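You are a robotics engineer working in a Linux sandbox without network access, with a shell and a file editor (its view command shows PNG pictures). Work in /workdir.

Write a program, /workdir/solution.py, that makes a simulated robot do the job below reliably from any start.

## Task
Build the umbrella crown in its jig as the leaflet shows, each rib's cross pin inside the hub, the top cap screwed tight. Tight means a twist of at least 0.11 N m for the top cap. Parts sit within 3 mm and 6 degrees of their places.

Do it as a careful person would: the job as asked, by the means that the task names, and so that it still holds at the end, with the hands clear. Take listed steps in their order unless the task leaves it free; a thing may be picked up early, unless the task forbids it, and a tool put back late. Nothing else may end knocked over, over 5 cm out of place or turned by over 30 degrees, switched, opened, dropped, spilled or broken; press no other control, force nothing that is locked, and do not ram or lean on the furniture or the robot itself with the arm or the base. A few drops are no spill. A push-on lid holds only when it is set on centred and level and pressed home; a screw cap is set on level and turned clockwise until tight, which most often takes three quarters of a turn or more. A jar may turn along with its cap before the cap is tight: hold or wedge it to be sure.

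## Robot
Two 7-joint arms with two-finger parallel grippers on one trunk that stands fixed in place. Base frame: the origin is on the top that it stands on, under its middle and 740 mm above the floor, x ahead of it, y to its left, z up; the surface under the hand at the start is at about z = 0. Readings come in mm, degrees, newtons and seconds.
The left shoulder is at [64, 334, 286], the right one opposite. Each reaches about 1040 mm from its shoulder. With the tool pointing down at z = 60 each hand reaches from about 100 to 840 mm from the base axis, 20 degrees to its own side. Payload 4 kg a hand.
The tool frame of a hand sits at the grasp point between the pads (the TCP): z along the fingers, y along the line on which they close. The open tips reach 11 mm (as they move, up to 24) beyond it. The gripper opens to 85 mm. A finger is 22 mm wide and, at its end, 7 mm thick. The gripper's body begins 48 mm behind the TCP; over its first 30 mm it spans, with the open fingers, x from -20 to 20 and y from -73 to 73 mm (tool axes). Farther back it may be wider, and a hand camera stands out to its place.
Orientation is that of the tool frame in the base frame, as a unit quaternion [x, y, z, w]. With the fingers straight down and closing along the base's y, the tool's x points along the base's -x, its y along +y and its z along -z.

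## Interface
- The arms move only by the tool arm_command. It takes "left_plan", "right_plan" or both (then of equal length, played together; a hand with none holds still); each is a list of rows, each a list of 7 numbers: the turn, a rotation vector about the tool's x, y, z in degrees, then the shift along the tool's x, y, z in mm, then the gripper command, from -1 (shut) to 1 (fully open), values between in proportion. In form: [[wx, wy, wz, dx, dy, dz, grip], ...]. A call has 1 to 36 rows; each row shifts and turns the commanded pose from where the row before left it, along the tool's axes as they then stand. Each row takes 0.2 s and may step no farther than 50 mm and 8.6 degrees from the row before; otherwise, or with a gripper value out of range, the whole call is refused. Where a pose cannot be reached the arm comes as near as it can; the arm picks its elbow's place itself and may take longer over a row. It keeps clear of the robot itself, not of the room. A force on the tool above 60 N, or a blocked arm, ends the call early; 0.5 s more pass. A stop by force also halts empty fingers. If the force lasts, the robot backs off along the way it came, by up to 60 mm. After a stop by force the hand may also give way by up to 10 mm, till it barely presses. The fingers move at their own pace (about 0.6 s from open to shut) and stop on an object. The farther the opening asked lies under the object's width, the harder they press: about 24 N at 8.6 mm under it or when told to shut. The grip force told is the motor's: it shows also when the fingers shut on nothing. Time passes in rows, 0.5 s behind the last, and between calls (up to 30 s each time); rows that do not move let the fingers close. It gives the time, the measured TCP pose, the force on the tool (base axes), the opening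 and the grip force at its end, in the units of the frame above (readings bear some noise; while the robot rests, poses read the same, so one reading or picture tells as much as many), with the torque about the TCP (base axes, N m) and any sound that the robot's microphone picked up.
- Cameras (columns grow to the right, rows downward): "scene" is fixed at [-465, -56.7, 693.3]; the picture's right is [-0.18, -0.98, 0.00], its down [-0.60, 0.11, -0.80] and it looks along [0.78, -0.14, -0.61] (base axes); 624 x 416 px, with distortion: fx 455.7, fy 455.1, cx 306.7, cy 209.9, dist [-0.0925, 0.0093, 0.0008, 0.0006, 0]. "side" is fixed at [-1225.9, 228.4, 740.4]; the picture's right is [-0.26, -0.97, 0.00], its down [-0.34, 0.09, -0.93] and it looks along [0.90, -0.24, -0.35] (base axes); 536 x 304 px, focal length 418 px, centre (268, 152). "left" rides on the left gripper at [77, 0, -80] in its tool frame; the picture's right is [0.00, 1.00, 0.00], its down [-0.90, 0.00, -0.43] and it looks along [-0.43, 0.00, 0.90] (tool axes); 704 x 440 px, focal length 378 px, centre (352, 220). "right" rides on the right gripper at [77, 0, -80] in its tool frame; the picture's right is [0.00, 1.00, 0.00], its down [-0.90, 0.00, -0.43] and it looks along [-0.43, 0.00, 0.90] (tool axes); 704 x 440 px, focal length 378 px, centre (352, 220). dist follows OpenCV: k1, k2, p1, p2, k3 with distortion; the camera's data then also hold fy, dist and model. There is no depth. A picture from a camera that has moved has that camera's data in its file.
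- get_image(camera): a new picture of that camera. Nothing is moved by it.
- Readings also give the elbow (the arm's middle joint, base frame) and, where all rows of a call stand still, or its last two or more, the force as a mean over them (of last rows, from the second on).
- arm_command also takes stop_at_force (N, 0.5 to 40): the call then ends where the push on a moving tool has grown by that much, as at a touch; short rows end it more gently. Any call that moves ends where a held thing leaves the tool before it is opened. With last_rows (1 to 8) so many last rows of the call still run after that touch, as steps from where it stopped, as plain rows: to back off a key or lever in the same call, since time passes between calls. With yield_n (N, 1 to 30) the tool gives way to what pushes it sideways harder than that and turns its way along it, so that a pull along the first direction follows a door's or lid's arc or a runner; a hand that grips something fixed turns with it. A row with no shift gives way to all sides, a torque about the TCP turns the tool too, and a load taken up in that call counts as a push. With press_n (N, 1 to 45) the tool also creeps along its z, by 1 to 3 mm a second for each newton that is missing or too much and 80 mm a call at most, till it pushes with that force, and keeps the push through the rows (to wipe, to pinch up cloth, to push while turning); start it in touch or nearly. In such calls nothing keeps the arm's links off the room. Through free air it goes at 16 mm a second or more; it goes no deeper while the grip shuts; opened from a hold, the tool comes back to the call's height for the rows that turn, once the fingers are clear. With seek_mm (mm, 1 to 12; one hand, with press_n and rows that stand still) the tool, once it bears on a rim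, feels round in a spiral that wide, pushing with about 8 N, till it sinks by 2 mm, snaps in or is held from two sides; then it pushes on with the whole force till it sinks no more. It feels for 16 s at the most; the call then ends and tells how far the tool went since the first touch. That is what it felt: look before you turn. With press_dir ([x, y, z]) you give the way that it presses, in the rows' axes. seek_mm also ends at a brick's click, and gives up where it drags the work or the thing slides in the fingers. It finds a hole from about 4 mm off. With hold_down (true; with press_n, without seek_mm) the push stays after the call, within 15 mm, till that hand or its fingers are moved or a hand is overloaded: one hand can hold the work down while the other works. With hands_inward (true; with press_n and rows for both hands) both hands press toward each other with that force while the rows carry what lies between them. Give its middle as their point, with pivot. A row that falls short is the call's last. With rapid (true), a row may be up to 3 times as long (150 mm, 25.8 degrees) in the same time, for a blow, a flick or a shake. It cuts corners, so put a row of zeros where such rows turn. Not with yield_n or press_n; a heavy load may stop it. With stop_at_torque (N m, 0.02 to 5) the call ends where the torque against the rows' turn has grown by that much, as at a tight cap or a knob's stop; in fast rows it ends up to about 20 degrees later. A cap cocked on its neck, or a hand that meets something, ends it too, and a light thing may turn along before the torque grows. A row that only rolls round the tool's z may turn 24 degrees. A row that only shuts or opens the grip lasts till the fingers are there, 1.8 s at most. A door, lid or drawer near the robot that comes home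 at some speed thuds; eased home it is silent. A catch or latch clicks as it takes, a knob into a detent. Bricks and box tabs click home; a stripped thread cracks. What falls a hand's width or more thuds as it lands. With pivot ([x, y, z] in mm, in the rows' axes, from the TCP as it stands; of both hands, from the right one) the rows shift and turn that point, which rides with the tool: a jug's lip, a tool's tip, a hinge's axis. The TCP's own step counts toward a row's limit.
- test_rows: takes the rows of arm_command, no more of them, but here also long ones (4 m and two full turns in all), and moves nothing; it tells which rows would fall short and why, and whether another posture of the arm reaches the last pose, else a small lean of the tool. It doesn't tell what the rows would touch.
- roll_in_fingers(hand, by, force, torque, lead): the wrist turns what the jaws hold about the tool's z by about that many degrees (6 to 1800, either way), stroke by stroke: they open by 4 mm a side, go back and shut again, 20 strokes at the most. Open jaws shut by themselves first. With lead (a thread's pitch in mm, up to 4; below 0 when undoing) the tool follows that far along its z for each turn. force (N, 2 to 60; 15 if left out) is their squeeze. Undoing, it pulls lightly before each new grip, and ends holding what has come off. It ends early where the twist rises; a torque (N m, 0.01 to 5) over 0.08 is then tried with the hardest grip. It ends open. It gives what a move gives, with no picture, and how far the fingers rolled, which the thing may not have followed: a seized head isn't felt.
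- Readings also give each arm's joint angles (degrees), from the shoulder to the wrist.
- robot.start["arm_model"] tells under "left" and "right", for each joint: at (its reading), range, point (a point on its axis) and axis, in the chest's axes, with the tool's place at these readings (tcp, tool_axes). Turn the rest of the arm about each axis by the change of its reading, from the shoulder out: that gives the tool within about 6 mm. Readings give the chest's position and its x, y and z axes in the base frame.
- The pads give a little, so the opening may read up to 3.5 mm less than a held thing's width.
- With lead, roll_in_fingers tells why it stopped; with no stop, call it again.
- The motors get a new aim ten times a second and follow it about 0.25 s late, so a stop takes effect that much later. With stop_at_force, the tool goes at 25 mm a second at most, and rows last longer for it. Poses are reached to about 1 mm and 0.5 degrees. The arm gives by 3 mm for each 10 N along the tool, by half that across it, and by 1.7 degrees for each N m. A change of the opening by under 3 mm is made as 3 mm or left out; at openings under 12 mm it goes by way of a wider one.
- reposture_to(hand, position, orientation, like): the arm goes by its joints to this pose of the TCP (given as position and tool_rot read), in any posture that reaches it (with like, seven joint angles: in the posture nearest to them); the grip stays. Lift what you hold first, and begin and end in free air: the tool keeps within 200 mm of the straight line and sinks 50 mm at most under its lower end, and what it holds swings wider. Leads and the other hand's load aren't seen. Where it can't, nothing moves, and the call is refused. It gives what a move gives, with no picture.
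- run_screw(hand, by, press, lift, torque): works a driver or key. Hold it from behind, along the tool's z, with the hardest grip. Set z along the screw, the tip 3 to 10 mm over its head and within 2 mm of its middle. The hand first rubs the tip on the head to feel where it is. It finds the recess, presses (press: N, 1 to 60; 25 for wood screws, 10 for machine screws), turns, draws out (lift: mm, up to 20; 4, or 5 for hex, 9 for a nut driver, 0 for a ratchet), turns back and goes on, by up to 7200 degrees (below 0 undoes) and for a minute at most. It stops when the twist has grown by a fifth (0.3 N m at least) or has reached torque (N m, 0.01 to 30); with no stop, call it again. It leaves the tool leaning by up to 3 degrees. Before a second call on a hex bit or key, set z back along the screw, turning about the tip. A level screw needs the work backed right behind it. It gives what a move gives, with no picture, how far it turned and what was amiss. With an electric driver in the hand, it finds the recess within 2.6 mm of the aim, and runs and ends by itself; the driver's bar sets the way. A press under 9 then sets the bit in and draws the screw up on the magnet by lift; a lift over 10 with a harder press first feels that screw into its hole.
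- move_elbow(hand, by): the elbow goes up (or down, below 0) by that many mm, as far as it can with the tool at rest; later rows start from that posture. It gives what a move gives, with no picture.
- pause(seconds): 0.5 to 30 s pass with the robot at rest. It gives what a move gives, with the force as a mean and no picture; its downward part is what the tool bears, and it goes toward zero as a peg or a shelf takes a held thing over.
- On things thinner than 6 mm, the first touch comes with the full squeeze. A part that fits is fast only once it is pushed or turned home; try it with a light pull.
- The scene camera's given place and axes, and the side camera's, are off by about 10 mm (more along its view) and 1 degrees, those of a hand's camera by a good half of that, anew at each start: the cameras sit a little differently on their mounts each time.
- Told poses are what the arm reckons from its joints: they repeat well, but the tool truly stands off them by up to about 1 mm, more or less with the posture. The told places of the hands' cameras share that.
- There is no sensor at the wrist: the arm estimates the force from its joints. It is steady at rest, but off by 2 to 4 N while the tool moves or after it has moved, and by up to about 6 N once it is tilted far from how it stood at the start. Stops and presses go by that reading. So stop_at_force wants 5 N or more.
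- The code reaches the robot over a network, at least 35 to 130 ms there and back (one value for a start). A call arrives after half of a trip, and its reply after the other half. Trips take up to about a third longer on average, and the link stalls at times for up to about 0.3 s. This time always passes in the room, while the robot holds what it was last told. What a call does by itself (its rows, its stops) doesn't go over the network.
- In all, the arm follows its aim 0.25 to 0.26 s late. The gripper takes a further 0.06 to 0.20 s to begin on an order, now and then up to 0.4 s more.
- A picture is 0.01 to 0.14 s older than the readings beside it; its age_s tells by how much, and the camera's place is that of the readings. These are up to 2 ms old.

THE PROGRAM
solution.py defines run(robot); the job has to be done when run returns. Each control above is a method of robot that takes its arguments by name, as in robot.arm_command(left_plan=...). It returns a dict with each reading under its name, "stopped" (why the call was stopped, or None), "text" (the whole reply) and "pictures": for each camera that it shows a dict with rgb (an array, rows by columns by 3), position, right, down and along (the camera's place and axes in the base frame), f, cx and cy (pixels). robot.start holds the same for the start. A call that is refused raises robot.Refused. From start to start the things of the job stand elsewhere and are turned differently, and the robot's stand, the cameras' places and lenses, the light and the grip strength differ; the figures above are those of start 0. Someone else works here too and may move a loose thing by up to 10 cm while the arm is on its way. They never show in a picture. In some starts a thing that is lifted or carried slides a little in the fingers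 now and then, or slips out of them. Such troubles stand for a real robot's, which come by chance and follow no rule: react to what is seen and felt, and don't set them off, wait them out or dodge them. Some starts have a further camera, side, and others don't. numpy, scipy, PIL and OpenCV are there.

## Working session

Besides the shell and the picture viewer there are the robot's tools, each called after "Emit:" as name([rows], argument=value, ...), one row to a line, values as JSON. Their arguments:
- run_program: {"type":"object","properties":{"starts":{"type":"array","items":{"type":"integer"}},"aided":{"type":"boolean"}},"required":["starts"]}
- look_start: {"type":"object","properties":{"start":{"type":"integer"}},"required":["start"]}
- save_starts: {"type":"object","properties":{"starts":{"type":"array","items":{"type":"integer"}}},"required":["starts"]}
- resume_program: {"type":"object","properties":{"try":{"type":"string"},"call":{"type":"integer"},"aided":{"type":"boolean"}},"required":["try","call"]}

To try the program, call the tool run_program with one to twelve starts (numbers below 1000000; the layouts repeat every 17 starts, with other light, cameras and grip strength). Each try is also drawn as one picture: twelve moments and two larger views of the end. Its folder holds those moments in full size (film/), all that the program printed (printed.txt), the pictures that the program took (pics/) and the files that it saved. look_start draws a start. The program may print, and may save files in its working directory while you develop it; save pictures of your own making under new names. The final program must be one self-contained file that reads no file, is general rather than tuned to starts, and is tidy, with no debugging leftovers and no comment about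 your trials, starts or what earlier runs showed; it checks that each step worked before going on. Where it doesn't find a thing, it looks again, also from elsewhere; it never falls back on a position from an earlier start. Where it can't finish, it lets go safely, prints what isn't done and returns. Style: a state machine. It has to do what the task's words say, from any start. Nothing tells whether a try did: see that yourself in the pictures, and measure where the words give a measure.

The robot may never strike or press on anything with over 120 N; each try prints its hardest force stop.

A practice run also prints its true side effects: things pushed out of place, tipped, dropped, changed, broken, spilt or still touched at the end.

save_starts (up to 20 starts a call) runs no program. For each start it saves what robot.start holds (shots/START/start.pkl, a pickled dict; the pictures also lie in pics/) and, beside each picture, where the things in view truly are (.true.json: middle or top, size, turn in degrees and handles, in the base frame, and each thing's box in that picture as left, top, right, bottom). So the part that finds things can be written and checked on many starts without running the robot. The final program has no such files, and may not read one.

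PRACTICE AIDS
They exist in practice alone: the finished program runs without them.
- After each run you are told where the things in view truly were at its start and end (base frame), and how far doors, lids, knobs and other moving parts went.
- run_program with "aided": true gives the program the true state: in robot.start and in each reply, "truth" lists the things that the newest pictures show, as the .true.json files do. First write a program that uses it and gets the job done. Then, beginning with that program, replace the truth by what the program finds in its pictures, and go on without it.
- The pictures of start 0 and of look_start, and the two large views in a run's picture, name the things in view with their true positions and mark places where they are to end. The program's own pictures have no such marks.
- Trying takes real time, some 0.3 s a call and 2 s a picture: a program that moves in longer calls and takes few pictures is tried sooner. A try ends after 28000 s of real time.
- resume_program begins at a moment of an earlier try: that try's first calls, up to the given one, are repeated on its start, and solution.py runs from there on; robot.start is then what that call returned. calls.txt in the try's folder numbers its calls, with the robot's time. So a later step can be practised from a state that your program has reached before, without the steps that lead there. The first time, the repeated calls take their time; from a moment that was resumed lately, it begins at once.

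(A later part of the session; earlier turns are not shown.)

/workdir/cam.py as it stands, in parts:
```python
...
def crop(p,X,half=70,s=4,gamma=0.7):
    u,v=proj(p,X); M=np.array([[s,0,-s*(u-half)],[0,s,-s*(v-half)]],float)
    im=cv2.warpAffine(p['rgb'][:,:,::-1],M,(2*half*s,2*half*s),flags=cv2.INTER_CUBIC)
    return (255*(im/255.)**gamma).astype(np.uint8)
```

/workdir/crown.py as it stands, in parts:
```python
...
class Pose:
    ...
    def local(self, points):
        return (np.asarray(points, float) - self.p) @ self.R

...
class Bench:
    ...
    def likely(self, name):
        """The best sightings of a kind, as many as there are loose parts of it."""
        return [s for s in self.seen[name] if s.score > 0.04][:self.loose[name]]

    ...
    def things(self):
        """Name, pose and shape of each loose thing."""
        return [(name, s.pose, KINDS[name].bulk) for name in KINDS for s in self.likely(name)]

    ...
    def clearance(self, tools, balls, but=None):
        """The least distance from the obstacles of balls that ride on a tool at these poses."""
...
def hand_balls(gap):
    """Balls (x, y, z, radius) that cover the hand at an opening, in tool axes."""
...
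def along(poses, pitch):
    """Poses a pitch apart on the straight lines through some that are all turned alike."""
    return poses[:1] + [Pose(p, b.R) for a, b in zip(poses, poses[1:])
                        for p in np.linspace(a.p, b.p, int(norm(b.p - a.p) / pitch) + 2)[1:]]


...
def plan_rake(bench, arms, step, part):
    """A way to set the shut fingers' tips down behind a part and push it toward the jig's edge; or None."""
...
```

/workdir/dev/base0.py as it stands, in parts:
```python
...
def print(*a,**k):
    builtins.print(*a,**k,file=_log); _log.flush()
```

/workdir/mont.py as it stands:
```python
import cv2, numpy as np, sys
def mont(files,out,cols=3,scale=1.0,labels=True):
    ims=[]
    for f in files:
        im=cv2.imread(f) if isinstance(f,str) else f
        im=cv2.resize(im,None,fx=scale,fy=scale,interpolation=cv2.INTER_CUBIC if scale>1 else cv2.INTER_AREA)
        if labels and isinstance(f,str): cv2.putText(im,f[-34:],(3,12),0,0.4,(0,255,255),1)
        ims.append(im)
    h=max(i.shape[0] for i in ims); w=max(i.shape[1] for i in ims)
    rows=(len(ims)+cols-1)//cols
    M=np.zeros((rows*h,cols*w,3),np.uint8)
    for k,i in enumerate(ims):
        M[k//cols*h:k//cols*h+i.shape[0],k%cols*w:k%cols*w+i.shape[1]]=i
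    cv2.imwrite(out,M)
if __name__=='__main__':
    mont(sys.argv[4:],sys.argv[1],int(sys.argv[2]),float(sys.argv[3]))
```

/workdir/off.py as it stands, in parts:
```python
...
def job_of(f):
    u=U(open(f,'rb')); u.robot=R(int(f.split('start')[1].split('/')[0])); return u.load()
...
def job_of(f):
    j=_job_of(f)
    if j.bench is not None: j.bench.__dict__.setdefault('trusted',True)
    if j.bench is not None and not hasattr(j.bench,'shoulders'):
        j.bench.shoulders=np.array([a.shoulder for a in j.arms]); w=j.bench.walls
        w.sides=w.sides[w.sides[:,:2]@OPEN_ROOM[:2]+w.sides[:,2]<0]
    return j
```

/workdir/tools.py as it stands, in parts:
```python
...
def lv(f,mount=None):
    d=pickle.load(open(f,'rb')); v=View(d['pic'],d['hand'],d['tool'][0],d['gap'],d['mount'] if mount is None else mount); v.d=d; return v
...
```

```bash
cd /workdir && cat tools.py; cat off.py; cat mkres.py; cat dev/wrap.py; ls runs/049_start404 | head -20; cat src/c_shapes.py | sed -n 150,270p
```

```text
import pickle,glob,sys,importlib,cv2,numpy as np
from crown import *
from mont import mont
np.set_printoptions(precision=2,suppress=True,linewidth=180)
def lv(f,mount=None):
    d=pickle.load(open(f,'rb')); v=View(d['pic'],d['hand'],d['tool'][0],d['gap'],d['mount'] if mount is None else mount); v.d=d; return v
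def bgr(v,g=1): return (255*(v.rgb[:,:,::-1]/255)**g).astype(np.uint8)
def lastrun(s): return sorted(glob.glob(f'runs/*_start{s}'))[-1]
def lo(f,mount,gap=85):
    """old-format pickle"""
    p=list(pickle.load(open(f,'rb'))['pictures'].values())[0]
    return View(p,'left',gap,mount)
def crop(v,X,half=70,s=3,g=0.7,marks=()):
    u=v.project(np.array(X,float)); M=np.array([[s,0,-s*(u[0]-half)],[0,s,-s*(u[1]-half)]],float)
    im=cv2.warpAffine(bgr(v,g),M,(int(2*half*s),int(2*half*s)),flags=cv2.INTER_CUBIC)
    for P,col in marks:
        for q in (v.project(P) if P.shape[-1]==3 else P): cv2.circle(im,tuple((16*(M@[*q,1])).astype(int)),12,col,-1,cv2.LINE_AA,4)
    return im
def draw(v,shape,pose,half=60,s=3,g=0.7,screen=None,at=None):
    P=pose.apply(visible_edges(v,shape,pose,screen)[0])
    return crop(v,P.mean(0) if at is None else at,half,s,g,[(P,(0,255,0))])
def pfit(views,make,q0,starts,free,names,reaches=(4,3,2,1.5,1.5),spread=(3,3,0,0,0,0),own=False):
    """fit shape params q (make(q)->shape with constant point count via fixed sampling is not needed: uses nearest-edge re-association)"""
    from scipy.optimize import least_squares
    from scipy.spatial import cKDTree
    q=np.array(q0,float); poses=list(starts)
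    for reach in reaches:
        sh=make(q)
        poses=[fit([v],sh,p,spread,reaches=(reach,reach)).pose for v,p in zip(views,poses)]
        ms=[match_edges(v,sh,p,reach) for v,p in zip(views,poses)]
        def res(x):
            qq=q.copy(); qq[free]+=x[:len(free)]; s2=make(qq); out=[]
            for i,((v,pts,found,across,w),p) in enumerate(zip(ms,poses)):
                P,T,_=s2.outline(p.local(v.camera.p)); j=cKDTree(P).query(pts)[1]
                Q=P[j]+T[j]*((pts-P[j])*T[j]).sum(1)[:,None]
                d=x[len(free)+2*i:len(free)+2*i+2]
                out.append(((v.project(p.apply(Q)+[*d,0])-found)*across).sum(1)*np.sqrt(w))
            return np.concatenate(out+[0.3*x])
        r=least_squares(res,np.zeros(len(free)+2*len(views)),loss='cauchy',f_scale=max(.35,reach/4),diff_step=None,x_scale=1,max_nfev=8,jac=lambda x:np.stack([(res(x+0.02*e)-res(x-0.02*e))/0.04 for e in np.eye(len(x))],1))
        q[free]+=r.x[:len(free)]
    sh=make(q); fits=[fit([v],sh,p,spread) for v,p in zip(views,poses)]
    print(dict(zip(names,q.round(2).tolist())),[(f.pose.p.round(1).tolist(),round(f.support,2)) for f in fits])
    return sh,[f.pose for f in fits]
def rect(v,pose,hx,hy,s=16,g=0.8,tick=2):
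    """rectified view of plane z=0 of pose; x right, y up"""
    xs=np.arange(-hx,hx,1/s); ys=np.arange(hy,-hy,-1/s)
    P=pose.apply(np.stack([*np.meshgrid(xs,ys),np.zeros((len(ys),len(xs)))],-1))
    im=cv2.remap(bgr(v,g),v.project(P).astype(np.float32),None,cv2.INTER_CUBIC)
    for x in np.arange(-(hx//tick)*tick,hx,tick):
        for y in np.arange(-(hy//tick)*tick,hy,tick):
            big=x%10==0 and y%10==0
            cv2.circle(im,(int((x+hx)*s),int((hy-y)*s)),2 if big else 1,(0,0,255) if big else (255,0,0),-1)
    return im
import lay
def survey_sets():
    cals=pickle.load(open('v/cals.pkl','rb'))
    for r in sorted(glob.glob('runs/009*')+glob.glob('runs/010*'),key=lambda r:int(r.split('start')[1])%17):
        s=int(r.split('start')[1]); V=[lv(f) for f in sorted(glob.glob(r+'/v*.pkl'))]
        for v in V: v.set_mount(cals[r,v.hand][0])
        T=pickle.load(open('v/truth.pkl','rb'))[s%17]
        _,p,y=cals[r,'left']
        yield s,V,T,upright(p,y)
import re
def runviews(run):
    """list of (state, stepname, sector, view file) in order"""
    out=[];st=None;step=(None,0)
    for l in open(run+'/log.txt'):
        if l.startswith('   > '): st=l.split()[1]
        elif l.startswith('STEP'): step=(l.split()[1],int(l.split()[2]))
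        elif l.startswith('   [v'): out.append((st,*step,run+'/'+l.split()[0][1:-1]+'.pkl'))
    return out
_cal={}
def recal(run,hand='left'):
    if (run,hand) not in _cal:
        L=open(run+'/log.txt').read().split('\n')
        i=[k for k,l in enumerate(L) if l.startswith('CAL '+hand)][0]
        fs=[run+'/'+l.split()[0][1:-1]+'.pkl' for l in L[:i] if l.startswith('   [v')][-4:]
        n=[float(x) for x in re.findall(r'-?\d+\.?\d*',L[i])]
        m,f=calibrate([lv(f,np.zeros(6)) for f in fs],upright([n[6],n[7],0],n[9]))
        _cal[run,hand]=m,f.pose@upright([0,0,0],60*round((n[9]-f.pose.yaw)/60))
    return _cal[run,hand]
def rv(run,f):
    v=lv(f); m,j=recal(run,v.hand); v.set_mount(m); v.jig=j; return v
def truth_of(run,name):
    s=int(run.split('start')[1])%17
    return [t for t in pickle.load(open('v/truth.pkl','rb'))[s] if t['name'].endswith(name)]
def part_views(name,runs,states=('approach','grasp')):
    V=[];P=[]
    for run in runs:
        for st,n,sec,f in runviews(run):
            if n==name and st in states:
                v=rv(run,f); t=truth_of(run,name)[0]; p=upright([*t['centre'][:2],0],t['yaw'] if name=='hub' else 0)
                if v.tool.tilt<3 and norm((v.tool.p-p.p)[:2])<5:
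                    fi=KINDS[name].settle(v,p)
                    if fi.support>0.4: V.append(v);P.append(fi.pose)
    return V,P
def drops(run):
    for f in sorted(glob.glob(run+'/d*.pkl')):
        d=pickle.load(open(f,'rb')); d['views']=[lv(f'{run}/v{i:03d}.pkl') for i in d['files']]; d['run']=run; yield d
"""offline access to saved Job states"""
import pickle,glob,io,sys,numpy as np
import crown
from crown import *
from tools import lv,crop,draw,bgr
np.set_printoptions(precision=2,suppress=True,linewidth=200,legacy="1.25")
crown.log=lambda *a: print(*a)
class R:
    class Refused(Exception): pass
    def __init__(s,n): s.start=pickle.load(open(f'shots/{n if n<34 else n%17}/start.pkl','rb'))
class U(pickle.Unpickler):
    def persistent_load(self,k):
        return self.robot if k=="robot" else self.robot.start if k=="reply" else STEPS[k[1]] if k[0]=="step" else getattr(crown,k[1])
def job_of(f):
    u=U(open(f,'rb')); u.robot=R(int(f.split('start')[1].split('/')[0])); return u.load()
_job_of=job_of
def job_of(f):
    j=_job_of(f)
    if j.bench is not None: j.bench.__dict__.setdefault('trusted',True)
    if j.bench is not None and not hasattr(j.bench,'shoulders'):
        j.bench.shoulders=np.array([a.shoulder for a in j.arms]); w=j.bench.walls
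        w.sides=w.sides[w.sides[:,:2]@OPEN_ROOM[:2]+w.sides[:,2]<0]
    return j
"""mkres.py RUN STATEFILE [experiment.py]: builds solution.py that resumes from a saved state"""
import sys,os,base64,zlib,subprocess
f=sys.argv[1]; call,state=os.path.basename(f)[1:-4].split('_',1)
open('v/blob.py','w').write(f'\n_CALL={int(call)}\n_STATE="{state}"\n_BLOB="{base64.b64encode(zlib.compress(open(f,"rb").read())).decode()}"\n')
subprocess.run(['python3','build.py','dev/wrap.py','v/blob.py']+sys.argv[2:]); print(os.path.dirname(f),int(call))


# ---- development wrapper
import builtins, pickle, os, base64, zlib, copyreg, io
np.set_printoptions(precision=2, suppress=True, linewidth=200, legacy="1.25")
_log = open("log.txt", "w")
_calls = [0]
class _U8:
    def __init__(self, a): self.a = a
    def __reduce__(self): return np.asarray, (self.a.astype(np.uint8), "float32")
class _P(pickle.Pickler):
    def reducer_override(self, o):
        if isinstance(o, View):
            d = {k: v for k, v in o.__dict__.items() if k not in ("slopes", "clear", "tints")}
            return copyreg._reconstructor, (View, object, None), dict(d, rgb=_U8(o.rgb))
        return NotImplemented
    def persistent_id(self, o):
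        if isinstance(o, _Robot): return "robot"
        if isinstance(o, dict) and "text" in o and "stopped" in o: return "reply"
        if isinstance(o, Step): return ("step", STEPS.index(o))
        if isinstance(o, (Shape, Drum, Block)):
            for k, v in globals().items():
                if v is o: return ("global", k)
        if isinstance(o, type) and o.__name__ in globals() and globals()[o.__name__] is o: return ("global", o.__name__)
        return None
class _U(pickle.Unpickler):
    def persistent_load(self, k):
        return self.robot if k == "robot" else self.robot.start if k == "reply" else STEPS[k[1]] if k[0] == "step" else globals()[k[1]]
def log(*a):
    if a[0] == "STATE":
        try:
            with open(f"s{_calls[0]:04d}_{a[1].__name__}.pkl", "wb") as f: _P(f).dump(a[2])
        except Exception as e: builtins.print("PICKLE", e, file=_log)
        a = ("   >", a[1].__name__, "call", _calls[0])
    if a[0] == "TROUBLE" and not isinstance(a[1], Trouble):
        import traceback; a = ("TROUBLE BUG", traceback.format_exc()); builtins.print("BUG", repr(a[1][-150:]))
    builtins.print(*a, file=_log); _log.flush()
class _Robot:
    def __init__(self, r): self.r, self.start, self.Refused = r, r.start, r.Refused
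    def __getattr__(self, n):
        f = getattr(self.r, n)
        def call(**k):
            _calls[0] += 1
            return f(**k)
        return call
_n = [0]
_look = Arm.look
def _saving_look(self):
    v = _look(self)
    pickle.dump(dict(pic=dict(rgb=v.rgb.astype(np.uint8), f=v.focal, cx=v.centre[0], cy=v.centre[1], **dict(zip(('right','down','along'), (v.tool @ CAMERA).R.T))),
                     hand=self.hand, gap=self.gap, mount=self.mount, tool=(self.pose.p, self.pose.R), truth=self.reply.get("truth")), open(f"v{_n[0]:03d}.pkl", "wb"))
    log(f"   [v{_n[0]:03d}] {self.hand} {v.tool.p}"); _n[0] += 1
    return v
Arm.look = _saving_look
_note = Arm.note
def _noting(self, reply, aim):
    s = _note(self, reply, aim)
    extra = [l for l in reply["text"].split("\n") if not l.startswith(("left", "right", "chest", "time", "stopped", "truth"))]
    log(f"   . {self.hand[0]} t{reply.get('time')} aim {aim.p} y{wrap(aim.yaw+180):.0f} t{aim.tilt:.0f} err {self.pose.p - aim.p} F{self.read('ft_force')} g{self.gap} q{self.joints.round().astype(int)}", (s or "")[:110], " | ".join(extra)[:300])
    return s
Arm.note = _noting
_swing = Arm.swing_to
def _swinging(self, pose, joints):
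    try: r = _swing(self, pose, joints)
    except NoWay as e:
        log("   SWING REFUSED", self.joints.round(), pose.p, joints.round(), str(e)[:300]); raise
    if r: log("   SWING FAILED", pose.p, joints.round(), r[:300])
    return r
Arm.swing_to = _swinging
_run = run
def _load(robot, blob):
    u = _U(io.BytesIO(zlib.decompress(base64.b64decode(blob)))); u.robot = robot
    j = u.load()
    if j.bench is not None: j.bench.__dict__.setdefault('trusted', True)
    if j.bench is not None and not hasattr(j.bench, "shoulders"):
        j.bench.shoulders = np.array([a.shoulder for a in j.arms]); w = j.bench.walls
        w.sides = w.sides[w.sides[:, :2] @ OPEN_ROOM[:2] + w.sides[:, 2] < 0]
    return j
def _loop(job, state):
    while state:
        log("STATE", state, job)
        job.patience -= 1
        try: state = state() if job.patience else job.give_up()
        except (Trouble, job.arm.robot.Refused, ValueError) as trouble:
            log("TROUBLE", trouble); state = job.recover if job.patience > 0 else None
def run(robot):
    try:
        robot = _Robot(robot)
        if "_BLOB" in globals():
            _calls[0] = _CALL
            job = _load(robot, _BLOB)
            if "experiment" in globals(): experiment(job, robot)
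            else: _loop(job, getattr(job, _STATE))
        else: _run(robot)
    except Exception:
        import traceback; log(traceback.format_exc()); builtins.print("EXC", traceback.format_exc()[-200:])
calls.txt
film
film.png
log.txt
pics
printed.txt
s0000_survey.pkl
s0039_approach.pkl
s0039_choose.pkl
s0042_descend.pkl
s0044_grasp.pkl
s0049_carry.pkl
s0049_route.pkl
s0052_seat.pkl
s0055_release.pkl
s0058_advance.pkl
s0058_approach.pkl
s0058_choose.pkl
s0061_descend.pkl
s0063_grasp.pkl
    def distance(self, points):
        return self.shape.distance(self.pose.local(points))

    def edges(self, eye):
        return moved(self.shape.outline(self.pose.local(eye)), self.pose)


class Shape:
    """Solids and further marks on them."""

    def __init__(self, *solids, marks=()):
        self.solids, self.marks = solids, list(marks)

    def hides(self, points, eye, grown=0.0):
        return np.any([solid.hides(points, eye, grown) for solid in self.solids], 0)

    def distance(self, points):
        return np.min([solid.distance(points) for solid in self.solids], 0)

    def outline(self, eye):
        edges = join([solid.edges(eye) for solid in self.solids] + self.marks)
        return only(edges, ~self.hides(edges[0], eye, -0.02))

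    def bodies(self, pose):
        return [pose.apply(solid.points) for solid in self.solids]

    @cached_property
    def points(self):
        """Points that span the shape."""
        return np.vstack([solid.points for solid in self.solids])


def hub_block(inner, half_slot, outer=17.65):
    """Outline of one of the blocks between the hub's slots."""
    corner = outer * heading(30 - np.degrees(np.arcsin(half_slot / outer)))[:2]
    y = (inner / 2 - half_slot) / np.cos(np.pi / 6)
    return np.array([[inner, -y], corner * [1, -1], [outer, 0], corner, [inner, y]])


HEXAGON = np.array([5.2 * heading(60 * k)[:2] for k in range(6)])
SLOT = rectangle(-42.9, 37.6, 0.72)
STAND = Shape(bar(-24, 24, 24, 0, 6, ink=BLUER, pitch=2), Drum(11, 6, 26))
SHAFT = Shape(Block((0.7 * HEXAGON, 0), (HEXAGON, 1.8), (HEXAGON, 88), pitch=1.0), Drum(2.9, 88, 118))
RUNNER = Shape(Drum(12.6, 24, 32), Drum(8.55, 0, 24), Drum(9.5, 0, 1),
               marks=[ring(5.45, 32, pitch=0.5), ring(5.45, 0, pitch=0.5)])
SPRING = Shape(Drum(7, 0.3, 19.7), marks=bore(5.1, 0.3, 19.7))
HUB = Shape(Drum(9, 0, 13), Drum(17.9, 13, 15), Drum(6.4, 15, 19.7),
            *[Block((hub_block(11.2, 2.1), 15), (hub_block(11.2, 2.1), 19.4),
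                    (hub_block(12.2, 3.1), 21), yaw=30 + 60 * k) for k in range(6)],
            marks=[ring(5.55, 21), ring(3.17, 21, DARKER, 0.5), underneath(polygon(1.06 * HEXAGON, 0, DARKER))])
PLATE = Shape(Drum(17, 0, 3.05), Drum(8.6, 3.05, 9), marks=bore(3.15, 0, 9))
WASHER = Shape(Drum(10.8, 0, 5.9), marks=bore(3.05, 0, 5.9))
CAP = Shape(Drum(13.55, 0, 13.9), Dome(12.9, 14.8, 18), marks=[underneath(ring(3.3, 0, DARKER, 0.5))])
RIB = Shape(bar(-54.5, 42.2, 1.9, 0.1, 5.9, ink=LIGHTER, pitch=2.5), bar(42.2, 55.8, 2.9, 0.7, 5.3, ink=DARKER),
            Placed(Shape(Drum(1.3, -3.4, 3.4)), Pose([-55.5, 0, 3], turn([90, 0, 0]))),
            marks=[polygon(SLOT, 5.9, DARKER, 2.5, 0.3), underneath(polygon(SLOT, 0.1, DARKER, 2.5, 0.3))])
RIB_BULK = Shape(bar(-57, 57, 3, 0, 6, pitch=3))
DISC = Drum(112, 0, 10.4)
LEAFLET = Shape(Block((rectangle(0, 200, 215), 0), (rectangle(130, 145, 215), 270), pitch=50))
LEAFLET_FOOT = Shape(bar(-15, 200, 232, 0, 40, pitch=50))
ARM_BASE = Shape(Drum(50, 0, 340))
ARM_ROOM = Shape(Drum(62, 0, 200), Drum(72, 200, 360), Drum(52, 360, 700))
MAST = Shape(Drum(48, 0, 80), bar(-112, 76, 24, 80, 116, pitch=50), bar(-182, -65, 35, 725, 900, pitch=50),
             Block((rectangle(-25, 25, 25), 100), (rectangle(-182, -132, 25), 725), pitch=50))
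OPEN_ROOM = vec(-400, 0, 700)


class Jig(Shape):
    """The blue disc with its socket and six forked posts; x points to a post."""

    RADIUS, FLOOR, SOCKET = 112.0, 12.0, 34.0
    POST = rectangle(88.4, 100, 8)

    def __init__(self):
        super().__init__(Drum(15, 0, self.SOCKET),
                         *[Block((self.POST, 0), (self.POST, 113), yaw=60 * k) for k in range(6)])

    def outline(self, eye):
        sectors = [upright([0, 0, 0], 60 * k) for k in range(6)]
        edges = join([ring(self.RADIUS, self.FLOOR, BLUER, 6), ring(15, self.SOCKET, LIGHTER, 2.5)]
                     + [moved(flanks(self.POST, 16, 90, s.local(eye), ANY, 5), s) for s in sectors])
        return only(edges, ~self.hides(edges[0], eye, -0.05))


JIG = Jig()


def match_jig(view, near):
    """Fits the jig to one view, starting from a rough place."""
    pose = near
    for spread, yaws in (((24, 2), np.arange(0, 60, 3)), ((3, 0.7), np.arange(-3, 3.1, 1))):
        poses = [upright(pose.p + z * UP, pose.yaw + yaw) for yaw in yaws for z in (-5, 0, 5)]
        pose = best_match(view, JIG, poses, grid(spread, spread, (0, 1)))
    return fit([view], JIG, pose, [10, 10, 10, 2, 2, 5], reaches=(8, 5, 3, 2))


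def calibrate(views, near):
    """Finds how the camera sits on its mount, and the jig's pose, from views of the jig."""
    poses = [match_jig(view, near).pose for view in views]
    start = upright(np.mean([pose.p for pose in poses], 0) * [1, 1, 0], poses[0].yaw)
    poses = [pose @ upright([0, 0, 0], 60 * round((start.yaw - pose.yaw) / 60)) for pose in poses]

    def placed(x):
        for view in views:
            view.set_mount(x[:6])
        return upright(start.p + [x[6], x[7], 0], start.yaw + x[8])

    def residuals(x):
        pose = placed(x)
        return np.concatenate([((view.project(pose.apply(points)) - found) * across).sum(1)
                               for view, points, found, across, _ in matches])

    x, spread = np.zeros(9), vec(8, 8, 8, 1, 1, 1, 20, 20, 5)
    for reach, scale in ((2, 6), (3, 1), (2, 0.4), (1.5, 0.35)):
        matches = [match_edges(view, JIG, pose, reach) for view, pose in zip(views, poses)]
        weight = np.concatenate([m[4] for m in matches])
        x = solve(residuals, x, spread, weight, scale)
        poses = [placed(x)] * len(views)
    return x[:6], Fit(poses[0], float((weight * (np.abs(residuals(x)) < 0.8)).mean()), len(weight))
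```

```bash
cd /workdir && awk '/STEP washer/{f=1} f' runs/049_start404/log.txt | cut -c1-210 | sed -n 1,110p | grep -v "^   \. .* err \[ *-\?0\.[0-9]* *-\?0\.[0-9]* *-\?0\.[0-9]* *\]" 
```

```text
STEP washer 0
PLAN True ('right', array([257.4 , 341.46,  25.  ]), -135, 0, 37.6, 6, array([ 73.,  67.,   0.,  28.,   0.,  86., -29.]))
PLAN False ('right', array([257.61, 341.64,  25.71]), -140, 4, 27.6, 4, array([ 75.,  61.,   0.,  40.,   2.,  76., -35.]))
   > approach call 312
   [v083] right [252.3 337.2 119.8]
REFIND [([257.4, 341.4, 0.0], 0.0, 1.72)]
   > descend call 315
PLAN True ('right', array([257.39, 341.41,  25.  ]), -150, 0, 37.6, 6, array([ 73.,  67.,   0.,  28.,   0.,  86., -44.]))
PLAN False ('right', array([257.61, 341.59,  25.71]), -140, 4, 27.6, 4, array([ 75.,  61.,   0.,  40.,   2.,  76., -35.]))
   [v084] right [256.3 340.5  50.3]
NEAR [-0.28 -0.21  0.  ] 0 0.77
   > grasp call 317
GRIP 21.6 [-0.03  0.41  0.09]
   [v085] right [257.3 341.8  25.8]
HELD [-2.22 -0.   25.71] [-0.08  0.26 -0.  ] 0.61
   > route call 322
   > carry call 322
PLACE [330.52 105.63 143.1 ] -140 [ 71.  48.   0.  59.   2.  69. -31.] 0
   [v086] right [277.1 261.9 163.7]
INHAND 0
   > seat call 326
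TROUBLE the right arm stopped: stopped in row 1 (right hand): the held thing left the tool; the commanded pose is now the measured one
   > recover call 328
   > choose call 330
STEP washer 0
   > search call 330
   [v087] right [323.2 133.8 210.3]
   [v088] right [301.2  98.2 210. ]
   [v089] right [337.2  75.4 210. ]
   [v090] right [359.6 111.8 209.7]
CHECK washer [0.5  0.02 0.  ] 0.0 0.23 412
SEARCH [330.21 105.01   0.  ] [([282.7, 183.9, 15.3], 23, 0.93, 0.83), ([329.9, 107.0, 110.5], 0, 0.34, 0.0)] 4
   > search call 343
   [v091] right [311.5 194.2 210. ]
   [v092] right [294.  154.6 210.1]
   [v093] right [254.7 172.2 210.1]
   [v094] right [271.6 210.8 210. ]
SEARCH [283.1  182.84   0.  ] [([283.2, 182.6, 15.8], 5, 0.87, 0.87)] 4
   > choose call 355
STEP washer 0
PLAN False None
PLAN False None
PLAN False None
PLAN False ('right', array([280.51, 181.1 ,  42.09]), -156, 8, 27.6, 45, array([ 63.,  46.,   0.,  60.,  -5.,  80., -37.]))
   > approach call 355
   [v095] right [298.4 189.7 184. ]
REFIND []
   > descend call 358
PLAN False None
PLAN False ('right', array([280.51, 181.1 ,  42.09]), -156, 8, 27.6, 43, array([ 63.,  46.,   0.,  60.,  -5.,  80., -37.]))
   > grasp call 359
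GRIP 0.0 [0.49 0.3  0.51]
TROUBLE the fingers missed the washer
   > recover call 364
   > choose call 365
STEP washer 0
   > search call 365
   [v096] right [272.4 210.4 209.7]
   [v097] right [255.1 171.7 209.7]
   [v098] right [294.1 154.7 209.9]
   [v099] right [310.9 193.5 210.5]
SEARCH [283.17 182.59   0.  ] [([284.4, 167.0, 12.0], 0, 0.85, 0.87)] 4
```

```bash
cd /workdir && cat > /tmp/a.py <<'E'
import sys; sys.path.insert(0,'/workdir')
from off import *
import cv2
from mont import mont
r='runs/049_start404/'
ims=[crop(lv(r+f'v{i:03d}.pkl'),[283,180,15],55,3) for i in (87,89,91,92,93,94,95,96,98)]
ims=[np.hstack(ims[k:k+3]) for k in (0,3,6)]
cv2.imwrite('v/a.png',np.vstack(ims))
E
python3 /tmp/a.py
```

```text
(no output)
```

View /workdir/v/a.png

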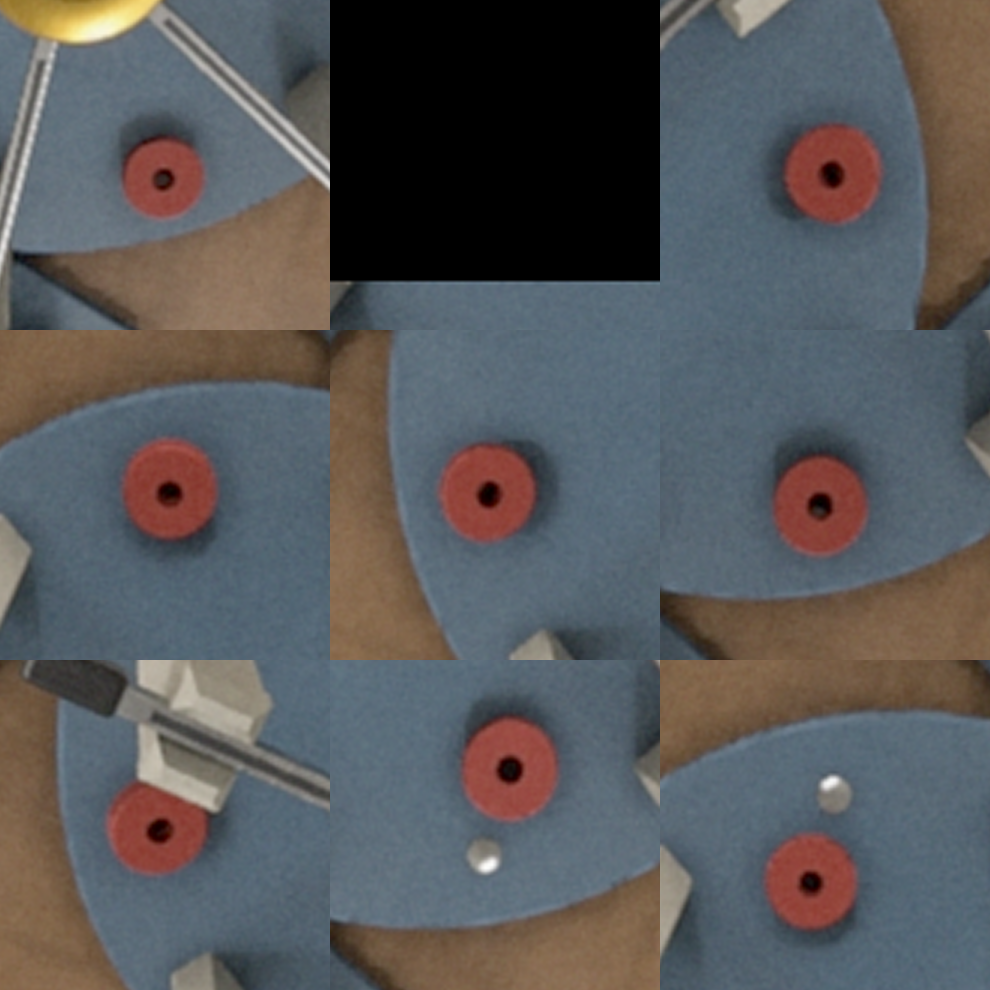

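```bash
cd /workdir && ls runs/049_start404/s03[5-9]* runs/049_start404/s04* | xargs -n1 basename | tr '\n' ' '; awk '/STEP washer/{f=1} f' runs/049_start404/log.txt | grep -n "FORCE\|force\|GRIP\|call" | cut -c1-220 | sed -n 14,70p; cat src/e_arm.py
```

```text
s0355_approach.pkl s0355_choose.pkl s0358_descend.pkl s0359_grasp.pkl s0364_recover.pkl s0365_choose.pkl s0365_search.pkl s0377_approach.pkl s0377_choose.pkl s0380_descend.pkl s0380_recover.pkl s0381_choose.pkl s0381_search.pkl s0393_approach.pkl s0393_choose.pkl s0396_descend.pkl s0396_recover.pkl s0397_choose.pkl s0397_search.pkl s0409_approach.pkl s0409_choose.pkl s0412_descend.pkl s0412_recover.pkl s0413_choose.pkl s0413_search.pkl s0425_approach.pkl s0425_choose.pkl s0428_descend.pkl s0430_grasp.pkl s0434_recover.pkl s0435_choose.pkl s0435_search.pkl s0447_approach.pkl s0447_choose.pkl s0452_descend.pkl s0454_grasp.pkl s0458_recover.pkl s0459_choose.pkl s0459_search.pkl s0471_approach.pkl s0471_choose.pkl s0474_descend.pkl s0476_grasp.pkl s0481_recover.pkl s0482_choose.pkl s0482_search.pkl s0494_choose.pkl s0494_search.pkl 81:   > descend call 358
85:   > grasp call 359
89:GRIP 0.0 [0.49 0.3  0.51]
93:   > recover call 364
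95:   > choose call 365
97:   > search call 365
111:   > choose call 377
118:   > approach call 377
124:   > descend call 380
129:   > recover call 380
131:   > choose call 381
133:   > search call 381
147:   > choose call 393
155:   > approach call 393
161:   > descend call 396
166:   > recover call 396
168:   > choose call 397
170:   > search call 397
184:   > choose call 409
191:   > approach call 409
197:   > descend call 412
202:   > recover call 412
204:   > choose call 413
206:   > search call 413
220:   > choose call 425
228:   > approach call 425
234:   > descend call 428
241:   > grasp call 430
244:GRIP 28.3 [-1.4   3.44  7.19]
248:   > recover call 434
250:   > choose call 435
252:   > search call 435
266:   > choose call 447
273:   > approach call 447
281:   > descend call 452
288:   > grasp call 454
290:   . l t1231.6 aim [284.32 167.63  37.71] y46 t4 err [-1.92  0.27  7.19] F[-4.1 -0.1  3.4] g28.1 q[ 43  27   4 139  10  12  85] stopped in row 3 (left hand): the force on the tool changed by as much as was asked; the
291:GRIP 28.1 [-1.92  0.27  7.19]
295:   > recover call 458
297:   > choose call 459
299:   > search call 459
313:   > choose call 471
321:   > approach call 471
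327:   > descend call 474
334:   > grasp call 476
338:GRIP 0.0 [ 1.38 -0.66  3.79]
342:   > recover call 481
344:   > choose call 482
346:   > search call 482
360:   > choose call 494
367:   > search call 494
382:   > choose call 506
389:   > search call 506
403:   > search call 518
417:   > search call 530
431:   > search call 542
445:   > search call 554
# ---------------------------------------------------------------- one arm


class Trouble(Exception):
    """A step did not go as it should."""


class NoWay(Trouble):
    """The arm cannot go the way that was asked for."""


NO_LOAD = np.zeros((0, 4))


def floats(values):
    return [float(v) for v in values]


class Arm:
    """Commands, readings and kinematics of one arm."""

    UPPER_ARM, FOREARM, WRIST = 421.0, 314.0, 309.0

    def __init__(self, robot, hand):
        self.robot, self.hand, self.reply = robot, hand, robot.start
        model = robot.start["arm_model"][hand]
        chest = Pose(robot.start["chest position"], np.array(robot.start["chest axes"]).T)
        self.zero, self.limits = np.array(model["at"]), np.array(model["range"])
        self.pivots = chest.apply(model["point"])
        self.axes = unit(np.array(model["axis"]) @ chest.R.T)
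        self.flange = chest @ Pose(model["tcp"], np.array(model["tool_axes"]).T)
        self.shoulder = vec(*self.pivots[0, :2], self.pivots[1, 2])
        self.aim, self.grip = self.pose, 1.0
        self.home = self.pose.p
        self.mount, self.jig, self.walls, self.parked = np.zeros(6), None, None, False
        self.load, self.load_gap, self.failures = NO_LOAD, 0, []

    def read(self, name):
        return np.array(self.reply[f"{self.hand}_{name}"], float)

    @property
    def pose(self):
        return Pose(self.read("position"), Rotation.from_quat(self.read("tool_rot")).as_matrix())

    @property
    def joints(self):
        return self.read("joint angles")

    @property
    def gap(self):
        return float(self.read("finger_gap"))

    def has_lost_load(self):
        return self.gap < 0.55 * self.load_gap - 0.1

    def forward(self, joints):
        """The tool's pose and the joints' places and axes at these joint angles."""
        link, places, axes = Pose(), [], []
        for pivot, axis, angle in zip(self.pivots, self.axes, joints - self.zero):
            places.append(link.apply(pivot))
            axes.append(link.R @ axis)
            R = turn(axis * angle)
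            link = link @ Pose(pivot - R @ pivot, R)
        return link @ self.flange, np.array(places), np.array(axes)

    def base_angle(self, point):
        return np.sign(self.axes[0, 2]) * bearing(point - self.shoulder)

    def spans(self, pose, margin=10):
        """Whether the wrist's distance from the shoulder allows this pose."""
        return 243 + margin < norm(pose.p - self.WRIST * pose.R[:, 2] - self.shoulder) < 733 - margin

    def raised(self, pose, z):
        """The pose at another height, drawn in or out as far as the wrist's reach demands."""
        pose = pose.at_height(z)
        wrist = pose.p - self.WRIST * pose.R[:, 2] - self.shoulder
        near, far = np.sqrt(np.maximum(vec(256, 720) ** 2 - wrist[2] ** 2, 0))
        out = wrist * FLAT
        return pose.shifted(unit(out) * np.clip(norm(out), near, far) - out)

    def guess(self, pose, swing):
        """Rough joint angles for a pose, with the third joint at swing."""
        wrist = pose.p - self.WRIST * pose.R[:, 2]
        far, upper, fore = norm(wrist - self.shoulder), self.UPPER_ARM, self.FOREARM
        bend = np.arccos(np.clip((far ** 2 - upper ** 2 - fore ** 2) / (2 * upper * fore), -1, 1))
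        lift = np.degrees(np.arctan2(fore * np.sin(bend), upper + fore * np.cos(bend)))
        q = vec(self.base_angle(wrist) + 0.7 * swing, angle_between(wrist - self.shoulder, UP) - lift,
                swing, np.degrees(bend), 0, 0, 0)
        axes = self.forward(q)[2]
        q[4] = wrap(angle_about(axes[4], axes[5], np.cross(axes[4], pose.R[:, 2])), 180)
        for joint, axis in ((5, 2), (6, 0)):
            tool, _, axes = self.forward(q)
            q[joint] = angle_about(axes[joint], tool.R[:, axis], pose.R[:, axis])
        return q

    def inverse(self, pose, seed):
        """Joint angles for a pose near the seed, with the same third joint; or None."""
        q = seed.copy()
        for _ in range(25):
            tool, places, axes = self.forward(q)
            error = np.r_[pose.p - tool.p, 300 * np.radians(turn_of(pose.R @ tool.R.T))]
            if np.abs(error).max() < 0.2:
                return wrap(q)
            slope = np.vstack([np.cross(axes, tool.p - places).T, 300 * axes.T])
            slope[:, 2] = 0
            step = np.degrees(slope.T @ np.linalg.solve(slope @ slope.T + 25 * np.eye(6), error))
            q += step * min(1, 25 / np.abs(step).max())
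        return None

    def elbow_room(self, joints):
        """How much nearer the elbow might be to the walls, and the arm to the robot's mast."""
        if self.walls is None:
            return np.inf
        places = self.forward(joints)[1]
        shoulder, elbow = self.walls.distance(np.array([self.shoulder, places[3]]))
        links = np.vstack([np.linspace(self.shoulder, places[3], 8), np.linspace(places[3], places[5], 8)])
        return min(elbow - min(110, shoulder - 15), MAST.distance(links).min() - 55)

    def within_limits(self, joints):
        """Whether joint angles keep off the joints' ends, and the arm off the walls and the mast."""
        margin = vec(5, 3, 5, 1, 5, 2, 12)
        return (joints is not None and (joints > self.limits[:, 0] + margin).all()
                and (joints < self.limits[:, 1] - margin).all() and self.elbow_room(joints) > 0)

    def posture(self, poses):
        """Joint angles for the first pose from which all the poses are in reach, or None."""
        if not all(self.spans(pose) for pose in poses):
            return None
        for swing in (0, 15, -15, 30, -30, 42, -42):
            joints = [self.inverse(poses[0], self.guess(poses[0], swing))]
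            for pose in poses[1:]:
                if self.within_limits(joints[-1]):
                    joints.append(self.inverse(pose, joints[-1]))
            if self.within_limits(joints[-1]):
                return joints[0]
        return None

    def note(self, reply, aim):
        """Keeps a reply and the commanded pose; returns why the call stopped early, or None."""
        self.reply, why = reply, reply["stopped"]
        if why and "row's line" in why:
            way = unit(aim.p - self.aim.p)
            aim = aim.shifted(way * ((self.pose.p - aim.p) @ way))
        elif why:
            aim = self.pose
        self.aim = aim
        return why

    def shortfall(self):
        """Notices where the robot has silently kept the hand from its aim."""
        if norm(self.pose.p - self.aim.p) < 5.5 and norm(turn_of(self.pose.R.T @ self.aim.R)) < 4:
            return None
        self.aim = self.pose
        return "it fell short of its aim"

    def rows(self, poses, step):
        """Rows that lead in straight lines through the poses."""
        rows, last = [], self.aim
        for pose in poses:
            spin, shift = turn_of(last.R.T @ pose.R), pose.p - last.p
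            n = int(max(1, np.ceil(norm(shift) / step), np.ceil(norm(spin) / 8)))
            rows += [floats([*spin / n, *(last.R @ turn(spin * i / n)).T @ shift / n, self.grip])
                     for i in range(n)]
            last = pose
        return rows

    def move(self, *poses, step=35, rest=0, **options):
        """Goes straight through the poses; returns why it stopped early, or None."""
        rows = self.rows(poses, step) + [[0, 0, 0, 0, 0, 0, self.grip]] * rest
        for i in range(0, len(rows), 36):
            reply = self.robot.arm_command(**{f"{self.hand}_plan": rows[i:i + 36]}, **options)
            if reply["stopped"]:
                break
        why = self.note(reply, poses[-1] if poses else self.aim)
        return why if why or "press_n" in options else self.shortfall()

    def press(self, force, *poses, **options):
        """Presses straight down while it goes through the poses."""
        why = self.move(*poses, rest=2, press_n=force, press_dir=floats(-UP @ self.aim.R), **options)
        self.aim = self.pose if why else self.pose.shifted(-0.35 * force * UP)
        return why

    def screw(self, angle, torque):
        """Turns what lies between the fingers; returns how far, and whether the twist rose to the torque."""
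        reply = self.robot.roll_in_fingers(hand=self.hand, by=angle, force=15, torque=torque, lead=1.0)
        why = self.note(reply, self.aim)
        self.aim = self.pose
        self.ask_gap(self.gap)
        if why and "twist" not in why:
            raise Trouble(f"turning stopped: {why}")
        return reply.get("fingers rolled", 0.0), bool(why)

    def ask_gap(self, gap):
        """Sets the opening that the next rows ask for."""
        self.grip = float(np.clip(gap / 42.5 - 1, -1, 1))

    def set_gap(self, gap):
        self.ask_gap(gap)
        return self.move(rest=2)

    def swing_to(self, pose, joints):
        """Goes by the joints to a pose; returns why it did not arrive, or None."""
        try:
            reply = self.robot.reposture_to(
                hand=self.hand, position=floats(pose.p), like=floats(joints),
                orientation=floats(Rotation.from_matrix(pose.R).as_quat()))
        except self.robot.Refused as refusal:
            raise NoWay(str(refusal)) from refusal
        self.parked = False
        return self.note(reply, pose) or self.shortfall()

    def look(self):
        picture = self.robot.get_image(camera=self.hand)["pictures"][self.hand]
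        return View(picture, self.hand, self.pose.p, self.gap, self.mount)
```

```bash
cd /workdir && cat > /tmp/b.py <<'E'
import sys,time; sys.path.insert(0,'/workdir')
from off import *
j=job_of('runs/049_start404/s0377_choose.pkl')
b=j.bench; st=j.step
part=b.likely('washer')[0].pose; print(part.p, b.jig.p,b.jig.yaw, b.jig.local(part.p), j.troubles)
import crown
old=crown.best_plan
def bp(bench,options,but=None,least=1.5,allowed=None):
    print('options',len(options))
    rooms=[(bench.clearance(along(p.way,12),hand_balls(p.opening),but),all(map(p.arm.spans,p.way)),p.arm.hand,round(p.way[1].tilt),round(p.cost)) for p in options[::max(1,len(options)//400)]]
    print(sorted(rooms,key=lambda r:-r[0])[:12])
    return old(bench,options,but,least,allowed)
crown.best_plan=bp
t=time.time(); print(plan_rake(b,j.arms,st,part),time.time()-t)
for n,p,s in b.things(): print(n,p.p)
E
python3 /tmp/b.py
```

```text
[284.4  166.95  12.  ] [329.74 105.29   0.  ] 30.086928518781065 [-8.33 76.08 12.  ] 2
options 490
[(2.929678643171556, False, 'right', 60, -8), (2.929678643171556, False, 'left', 60, -8), (2.036804789286208, False, 'right', 60, -3), (2.036804789286208, False, 'left', 60, -3), (1.1277195024358875, False, 'right', 60, -11), (1.1277195024358875, False, 'left', 60, -11), (-1.1935140659239796, False, 'right', 50, -10), (-1.1935140659239796, False, 'left', 50, -10), (-1.1935140659239796, False, 'right', 50, -4), (-1.1935140659239796, False, 'left', 50, -4), (-2.31230180306342, False, 'right', 50, -13), (-2.31230180306342, False, 'left', 50, -13)]
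None 7.887886047363281
stand [302.08 253.64   0.  ]
washer [284.4  166.95  12.  ]
cap [407.75 276.53   0.  ]
```

```bash
cd /workdir && cat rk.py; echo ------; cat disc3.py; echo ------; cat slips.py; echo -----; cat sim.py | head -60; cat tr.sh rl.sh
```

```text
from off import *
import time
j=job_of('runs/032_start370/s0234_choose.pkl')
b=j.bench; s=b.likely('rib')[0]; part=s.pose; kind=j.step.kind; jig=b.jig
print(part.p,part.yaw,jig.p,jig.yaw,[x.pose.p for x in b.likely('rib')])
across = bearing(kind.axis(part)) + vec(50, 70, 90, 110, 130)
for offset in (-48,-24,0,24,48):
    spot = (part.apply(kind.middle) + offset * kind.axis(part)) * FLAT + (Jig.FLOOR + 1.2) * UP
    res=[]
    for yaw, lean, roll in product(range(0, 360, 10), (10, 25, 38, 50, 60), (0, 90, 180, 270)):
        R = tool_down(yaw, lean) @ turn_z(roll)
        corners = FINGER_CORNERS @ R.T
        tool = Pose(spot - corners[np.argsort(corners[:, 2])[:2]].mean(0), R)
        res.append((round(b.clearance([tool], hand_balls(0), part.p),1),yaw,lean,roll))
    print(offset,spot-jig.p,sorted(res)[::-1][:8])
    for a in np.r_[across,across+180]:
        way=heading(a); o=[]
        for length in (18,36,60):
            places = [pushed(kind, part, spot, share * length * way) for share in (0.3, 0.6, 1)]
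            gain = way_out(jig, kind, places[-1]) - way_out(jig, kind, part)
            o.append((round(gain),round(b.clearance(places, j.step.balls(Pose()) * [1, 1, 1, 0], part.p))))
        if max(x[0] for x in o)>3: print('   ',round(a%360),o)
print('----')
for offset,a in ((-24,206),(-24,226),(-24,246),(-48,206),(-48,226),(48,186),(48,166),(-24,346),(-48,346)):
    spot = (part.apply(kind.middle) + offset * kind.axis(part)) * FLAT + (Jig.FLOOR + 1.2) * UP
    way=heading(a); res=[]
    for yaw, lean, roll in product(range(0, 360, 10), (10, 25, 38, 50, 60,70), (0, 90, 180, 270)):
        R = tool_down(yaw, lean) @ turn_z(roll)
        corners = FINGER_CORNERS @ R.T
        tool = Pose(spot - corners[np.argsort(corners[:, 2])[:2]].mean(0), R)
        if b.clearance([tool], hand_balls(0), part.p)<-8: continue
        t=behind(kind.bulk,part,tool,way); st=t.shifted(-5*way); en=t.shifted(18*way)
        w=[backed(st,120),st,en,backed(en,120)]
        res.append((round(b.clearance(along(w,12), hand_balls(0), part.p),1),round(b.clearance([st], hand_balls(0), part.p),1),round(norm(t.p-tool.p)),yaw,lean,roll,[int(arm.posture(w) is not None) for arm in j.arms]))
    print(offset,a,sorted(res)[::-1][:5])
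------
from disc import *
TIP=np.array([[x,y,24.3] for x in(-11,11) for y in(-7,7)]+[[x,y,20.3] for x in(-7,7) for y in(-14,14)],float)
for k in map(int,sys.argv[1].split(',')):
    rng=np.random.default_rng(k); t=time.time(); res=[]
    for i in range(int(sys.argv[2])):
        j=at_step((13,5,14,0,11)[i%5],k); j.bench.shaft_waits=False; part=sample(j,rng); kind=j.step.kind; b=j.bench
        b.add_stray(j.step.name,part); mid=part.apply(kind.middle); r=norm((mid-b.jig.p)[:2]); row=[]
        near=[(b.jig,JIG),(b.jig,DISC)]+b.built
        def clear(tools):
            balls=hand_balls(0); c=np.concatenate([t.apply(balls[:,:3]) for t in tools]); rr=np.tile(balls[:,3],len(tools))
            return min((s.distance(p.local(c))-rr).min() for p,s in near)
        for roll in (0,90,45):
            opts=[]; n=[0,0]
            for off,yaw,lean in product((-48,-24,0,24,48) if kind.length else (0,),range(0,360,10),(10,25,38,50,60)):
              for rl in {0:(0,180),90:(90,270),45:(45,135,225,315)}[roll]:
                R=tool_down(yaw,lean)@turn_z(rl); low=TIP[np.argsort((TIP@R.T)[:,2])[:1 if roll==45 else 2]].mean(0)
                spot=(mid+off*kind.axis(part))*FLAT+kind.span(part)[1]*UP
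                if lean>20 and (spot-b.jig.p)@heading(yaw)>0: continue
                touch=Pose(spot-R@low,R)
                if clear([touch])<0: continue
                way=[backed(touch,120),touch]
                if clear(along(way,12))<0: continue
                n[0]+=1
                if b.clearance(along(way,12),hand_balls(0),part.p)>0: n[1]+=1; opts+=[Plan(a,way,0,lean/10) for a in j.arms]
            p=best_plan(b,opts,part.p,0)
            row.append('+' if p else 'k' if n[1] else 'e' if n[0] else '-')
        res.append((round(r),''.join(row)))
    print(k,STEPS[k].name,[sum(t[m]=='+' for _,t in res) for m in range(3)],sum('+' in t for _,t in res),round(time.time()-t),'s',' '.join(f'{r}{t}' for r,t in sorted(res)),flush=True)
------
import glob,re,numpy as np,sys
n=0
for d in sorted(glob.glob(f'runs/{sys.argv[1]}_start*')):
    try: L=open(d+'/log.txt').read().split('\n')
    except: continue
    n+=1; jig=None; state=step=None; want=False
    for i,l in enumerate(L):
        if l.startswith('CAL'): jig=np.array(re.findall(r'\[([^\]]*)\]',l)[1].split(),float)[:2]
        if l.startswith('   > '): state=l.split()[1]
        if l.startswith('STEP'): step=l[5:]
        m=re.match(r'   \. \w t\S+ aim \[([^\]]*)\].*err \[([^\]]*)\].*left the tool',l)
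        if m and jig is not None:
            p=np.array(m[1].split(),float)+np.array(m[2].split(),float); want=True
            print('\n'+d[5:],step,state,'r',round(np.linalg.norm(p[:2]-jig)),'z',round(p[2]),end=' -> ')
        m=re.match(r'SEARCH \[[^\]]*\] \[\(\[([^\]]*)\], (\d+), ([\d.]+), ([\d.]+)',l)
        if m and want and float(m[3])+float(m[4])>1.2:
            q=np.array(m[1].split(','),float); print('r',round(np.linalg.norm(q[:2]-jig)),'z',q[2],'tilt',m[2],'moved',round(np.linalg.norm((q-p)[:2])),end=''); want=False
print('\n',n,'runs')
-----
"""kinematic dry run of the whole job from a saved survey: sim.py LAYOUT[,..] [seeds]"""
from t5 import *
import time,sys
FILES={int(f.split('start')[1].split('/')[0])%17:f for f in sorted(glob.glob('runs/02[67]_*/s0039_choose.pkl'))}
LOG=[]
TRUTH=pickle.load(open('v/truth.pkl','rb'))
FULL={'runner':'black runner','spring':'buffer spring','hub':'slotted hub','plate':'brass lock plate','washer':'red washer','cap':'top cap'}
crown.log=lambda *a: LOG.append(a)
class Stop(Exception): pass
def put(arm,q,pose=None):
    setq(arm,list(q))
    if pose is not None:
        arm.aim=pose; arm.reply[arm.hand+'_position']=pose.p; arm.reply[arm.hand+'_tool_rot']=Rotation.from_matrix(pose.R).as_quat()
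    arm.reply['stopped']=None
def gapit(arm):
    g=(arm.grip+1)*42.5
    if g<1: g=arm.job.plan.width if arm is arm.job.plan.arm and arm.job.plan.width else arm.job.taking.width if arm.job.taking else arm.gap
    if arm.load_gap and g<1: g=arm.gap
    arm.reply=dict(arm.reply); arm.reply[arm.hand+'_finger_gap']=g
def move(self,*poses,step=35,rest=0,**o):
    if not self.load_gap: gapit(self)
    for pose in poses:
        if 'stop_at_force' in o and self.job.held is not None and self is self.job.arm:
            foot=self.job.step.kind.span(pose@self.job.held)[0]
            low=self.job.step.end if norm(((pose@self.job.held).p-self.job.bench.jig.p)[:2])<70 else 0
            pose=pose.shifted(max(0,low-foot)*UP)
        q=self.joints; a=self.aim; spin=turn_of(a.R.T@pose.R); n=int(norm(pose.p-a.p)/30+norm(spin)/15)+1
        for i in range(1,n+1):
            q=self.inverse(Pose(a.p+(pose.p-a.p)*i/n,a.R@turn(spin*i/n)),q)
            if q is None or (np.abs(q)>self.limits[:,1]).any(): LOG.append(('SHORT',a.p,pose.p,q)); return 'it fell short of its aim'
        put(self,q,pose)
def swing(self,pose,joints):
    put(self,joints,pose); self.parked=False
class V:
    tool=Pose(); gap=0
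Arm.move=move; Arm.swing_to=swing; Arm.look=lambda self:V()
Arm.press=lambda self,*a,**k:None
Arm.screw=lambda self,a,t:(500.0,self.job.turned>900) if self.reply.__setitem__(self.hand+'_finger_gap',40) is None else 0
crown.has_slid=lambda *a:False
crown.fit=lambda views,shape,pose,*a,**k:Fit(pose,1.0,100)
Job.is_seated=lambda self,views:self.step.name in self.put_in
Job.confirm=lambda self,view:Pose()
def cal(self,near): self.arm.jig=near
Job.calibrate=cal
_rel=Job.release
def rel(self): self.put_in={self.step.name}; r=_rel(self); self.put_in=set(); return r
Job.release=rel
def upd(self,views,middle=None,half=560): return {n:[s._replace(score=1) for s in self.likely(n)] for n in self.seen}
Bench.update=upd
_sd=Job.set_down
def sd(self):
    pose=self.plan.way[1]@self.held; self.true=pose; return _sd(self)
sd.__name__="set_down"; Job.set_down=sd
def loc(views,kind,bench,place):
    j=bench.job
    return [Find(j.true,1,1,2)] if j.true is not None and norm((j.true.p-place)[:2])<160 else []
crown.locate=loc
def setup(layout):
    j=job_of(FILES[layout]); j.bench.job=j; j.true=None; j.put_in=set()
    j.bench.fixtures[1]=(Pose(),MAST)
#!/bin/bash
# tr.sh RUN: troubles and remedies in each start of a run
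for d in runs/$1_start*; do echo "== $d"; awk '/^STEP/{s=$2 $3} /^TROUBLE|^NOWAY|^SEARCH|^FEEL|^SPOT|^HANDOVER|^TAKEN|^REFIT|SWING|PICKLE|heard: (thud|crack)|^INJECT|^RAKE|^PUSHED/{print s": "$0}' $d/log.txt | sed 's/array//g' | cut -c1-${2:-170}; done
#!/bin/bash
# rl.sh RUNDIR: log without the moves
cut -c1-${2:-200} $1/log.txt | sed 's/array//g; s/stopped in row.*changed by.*/FORCE/' | grep -v '^   \[v\|^   \. \|^PLAN.*None\|^   > \|^PLACE\|^INHAND'
```

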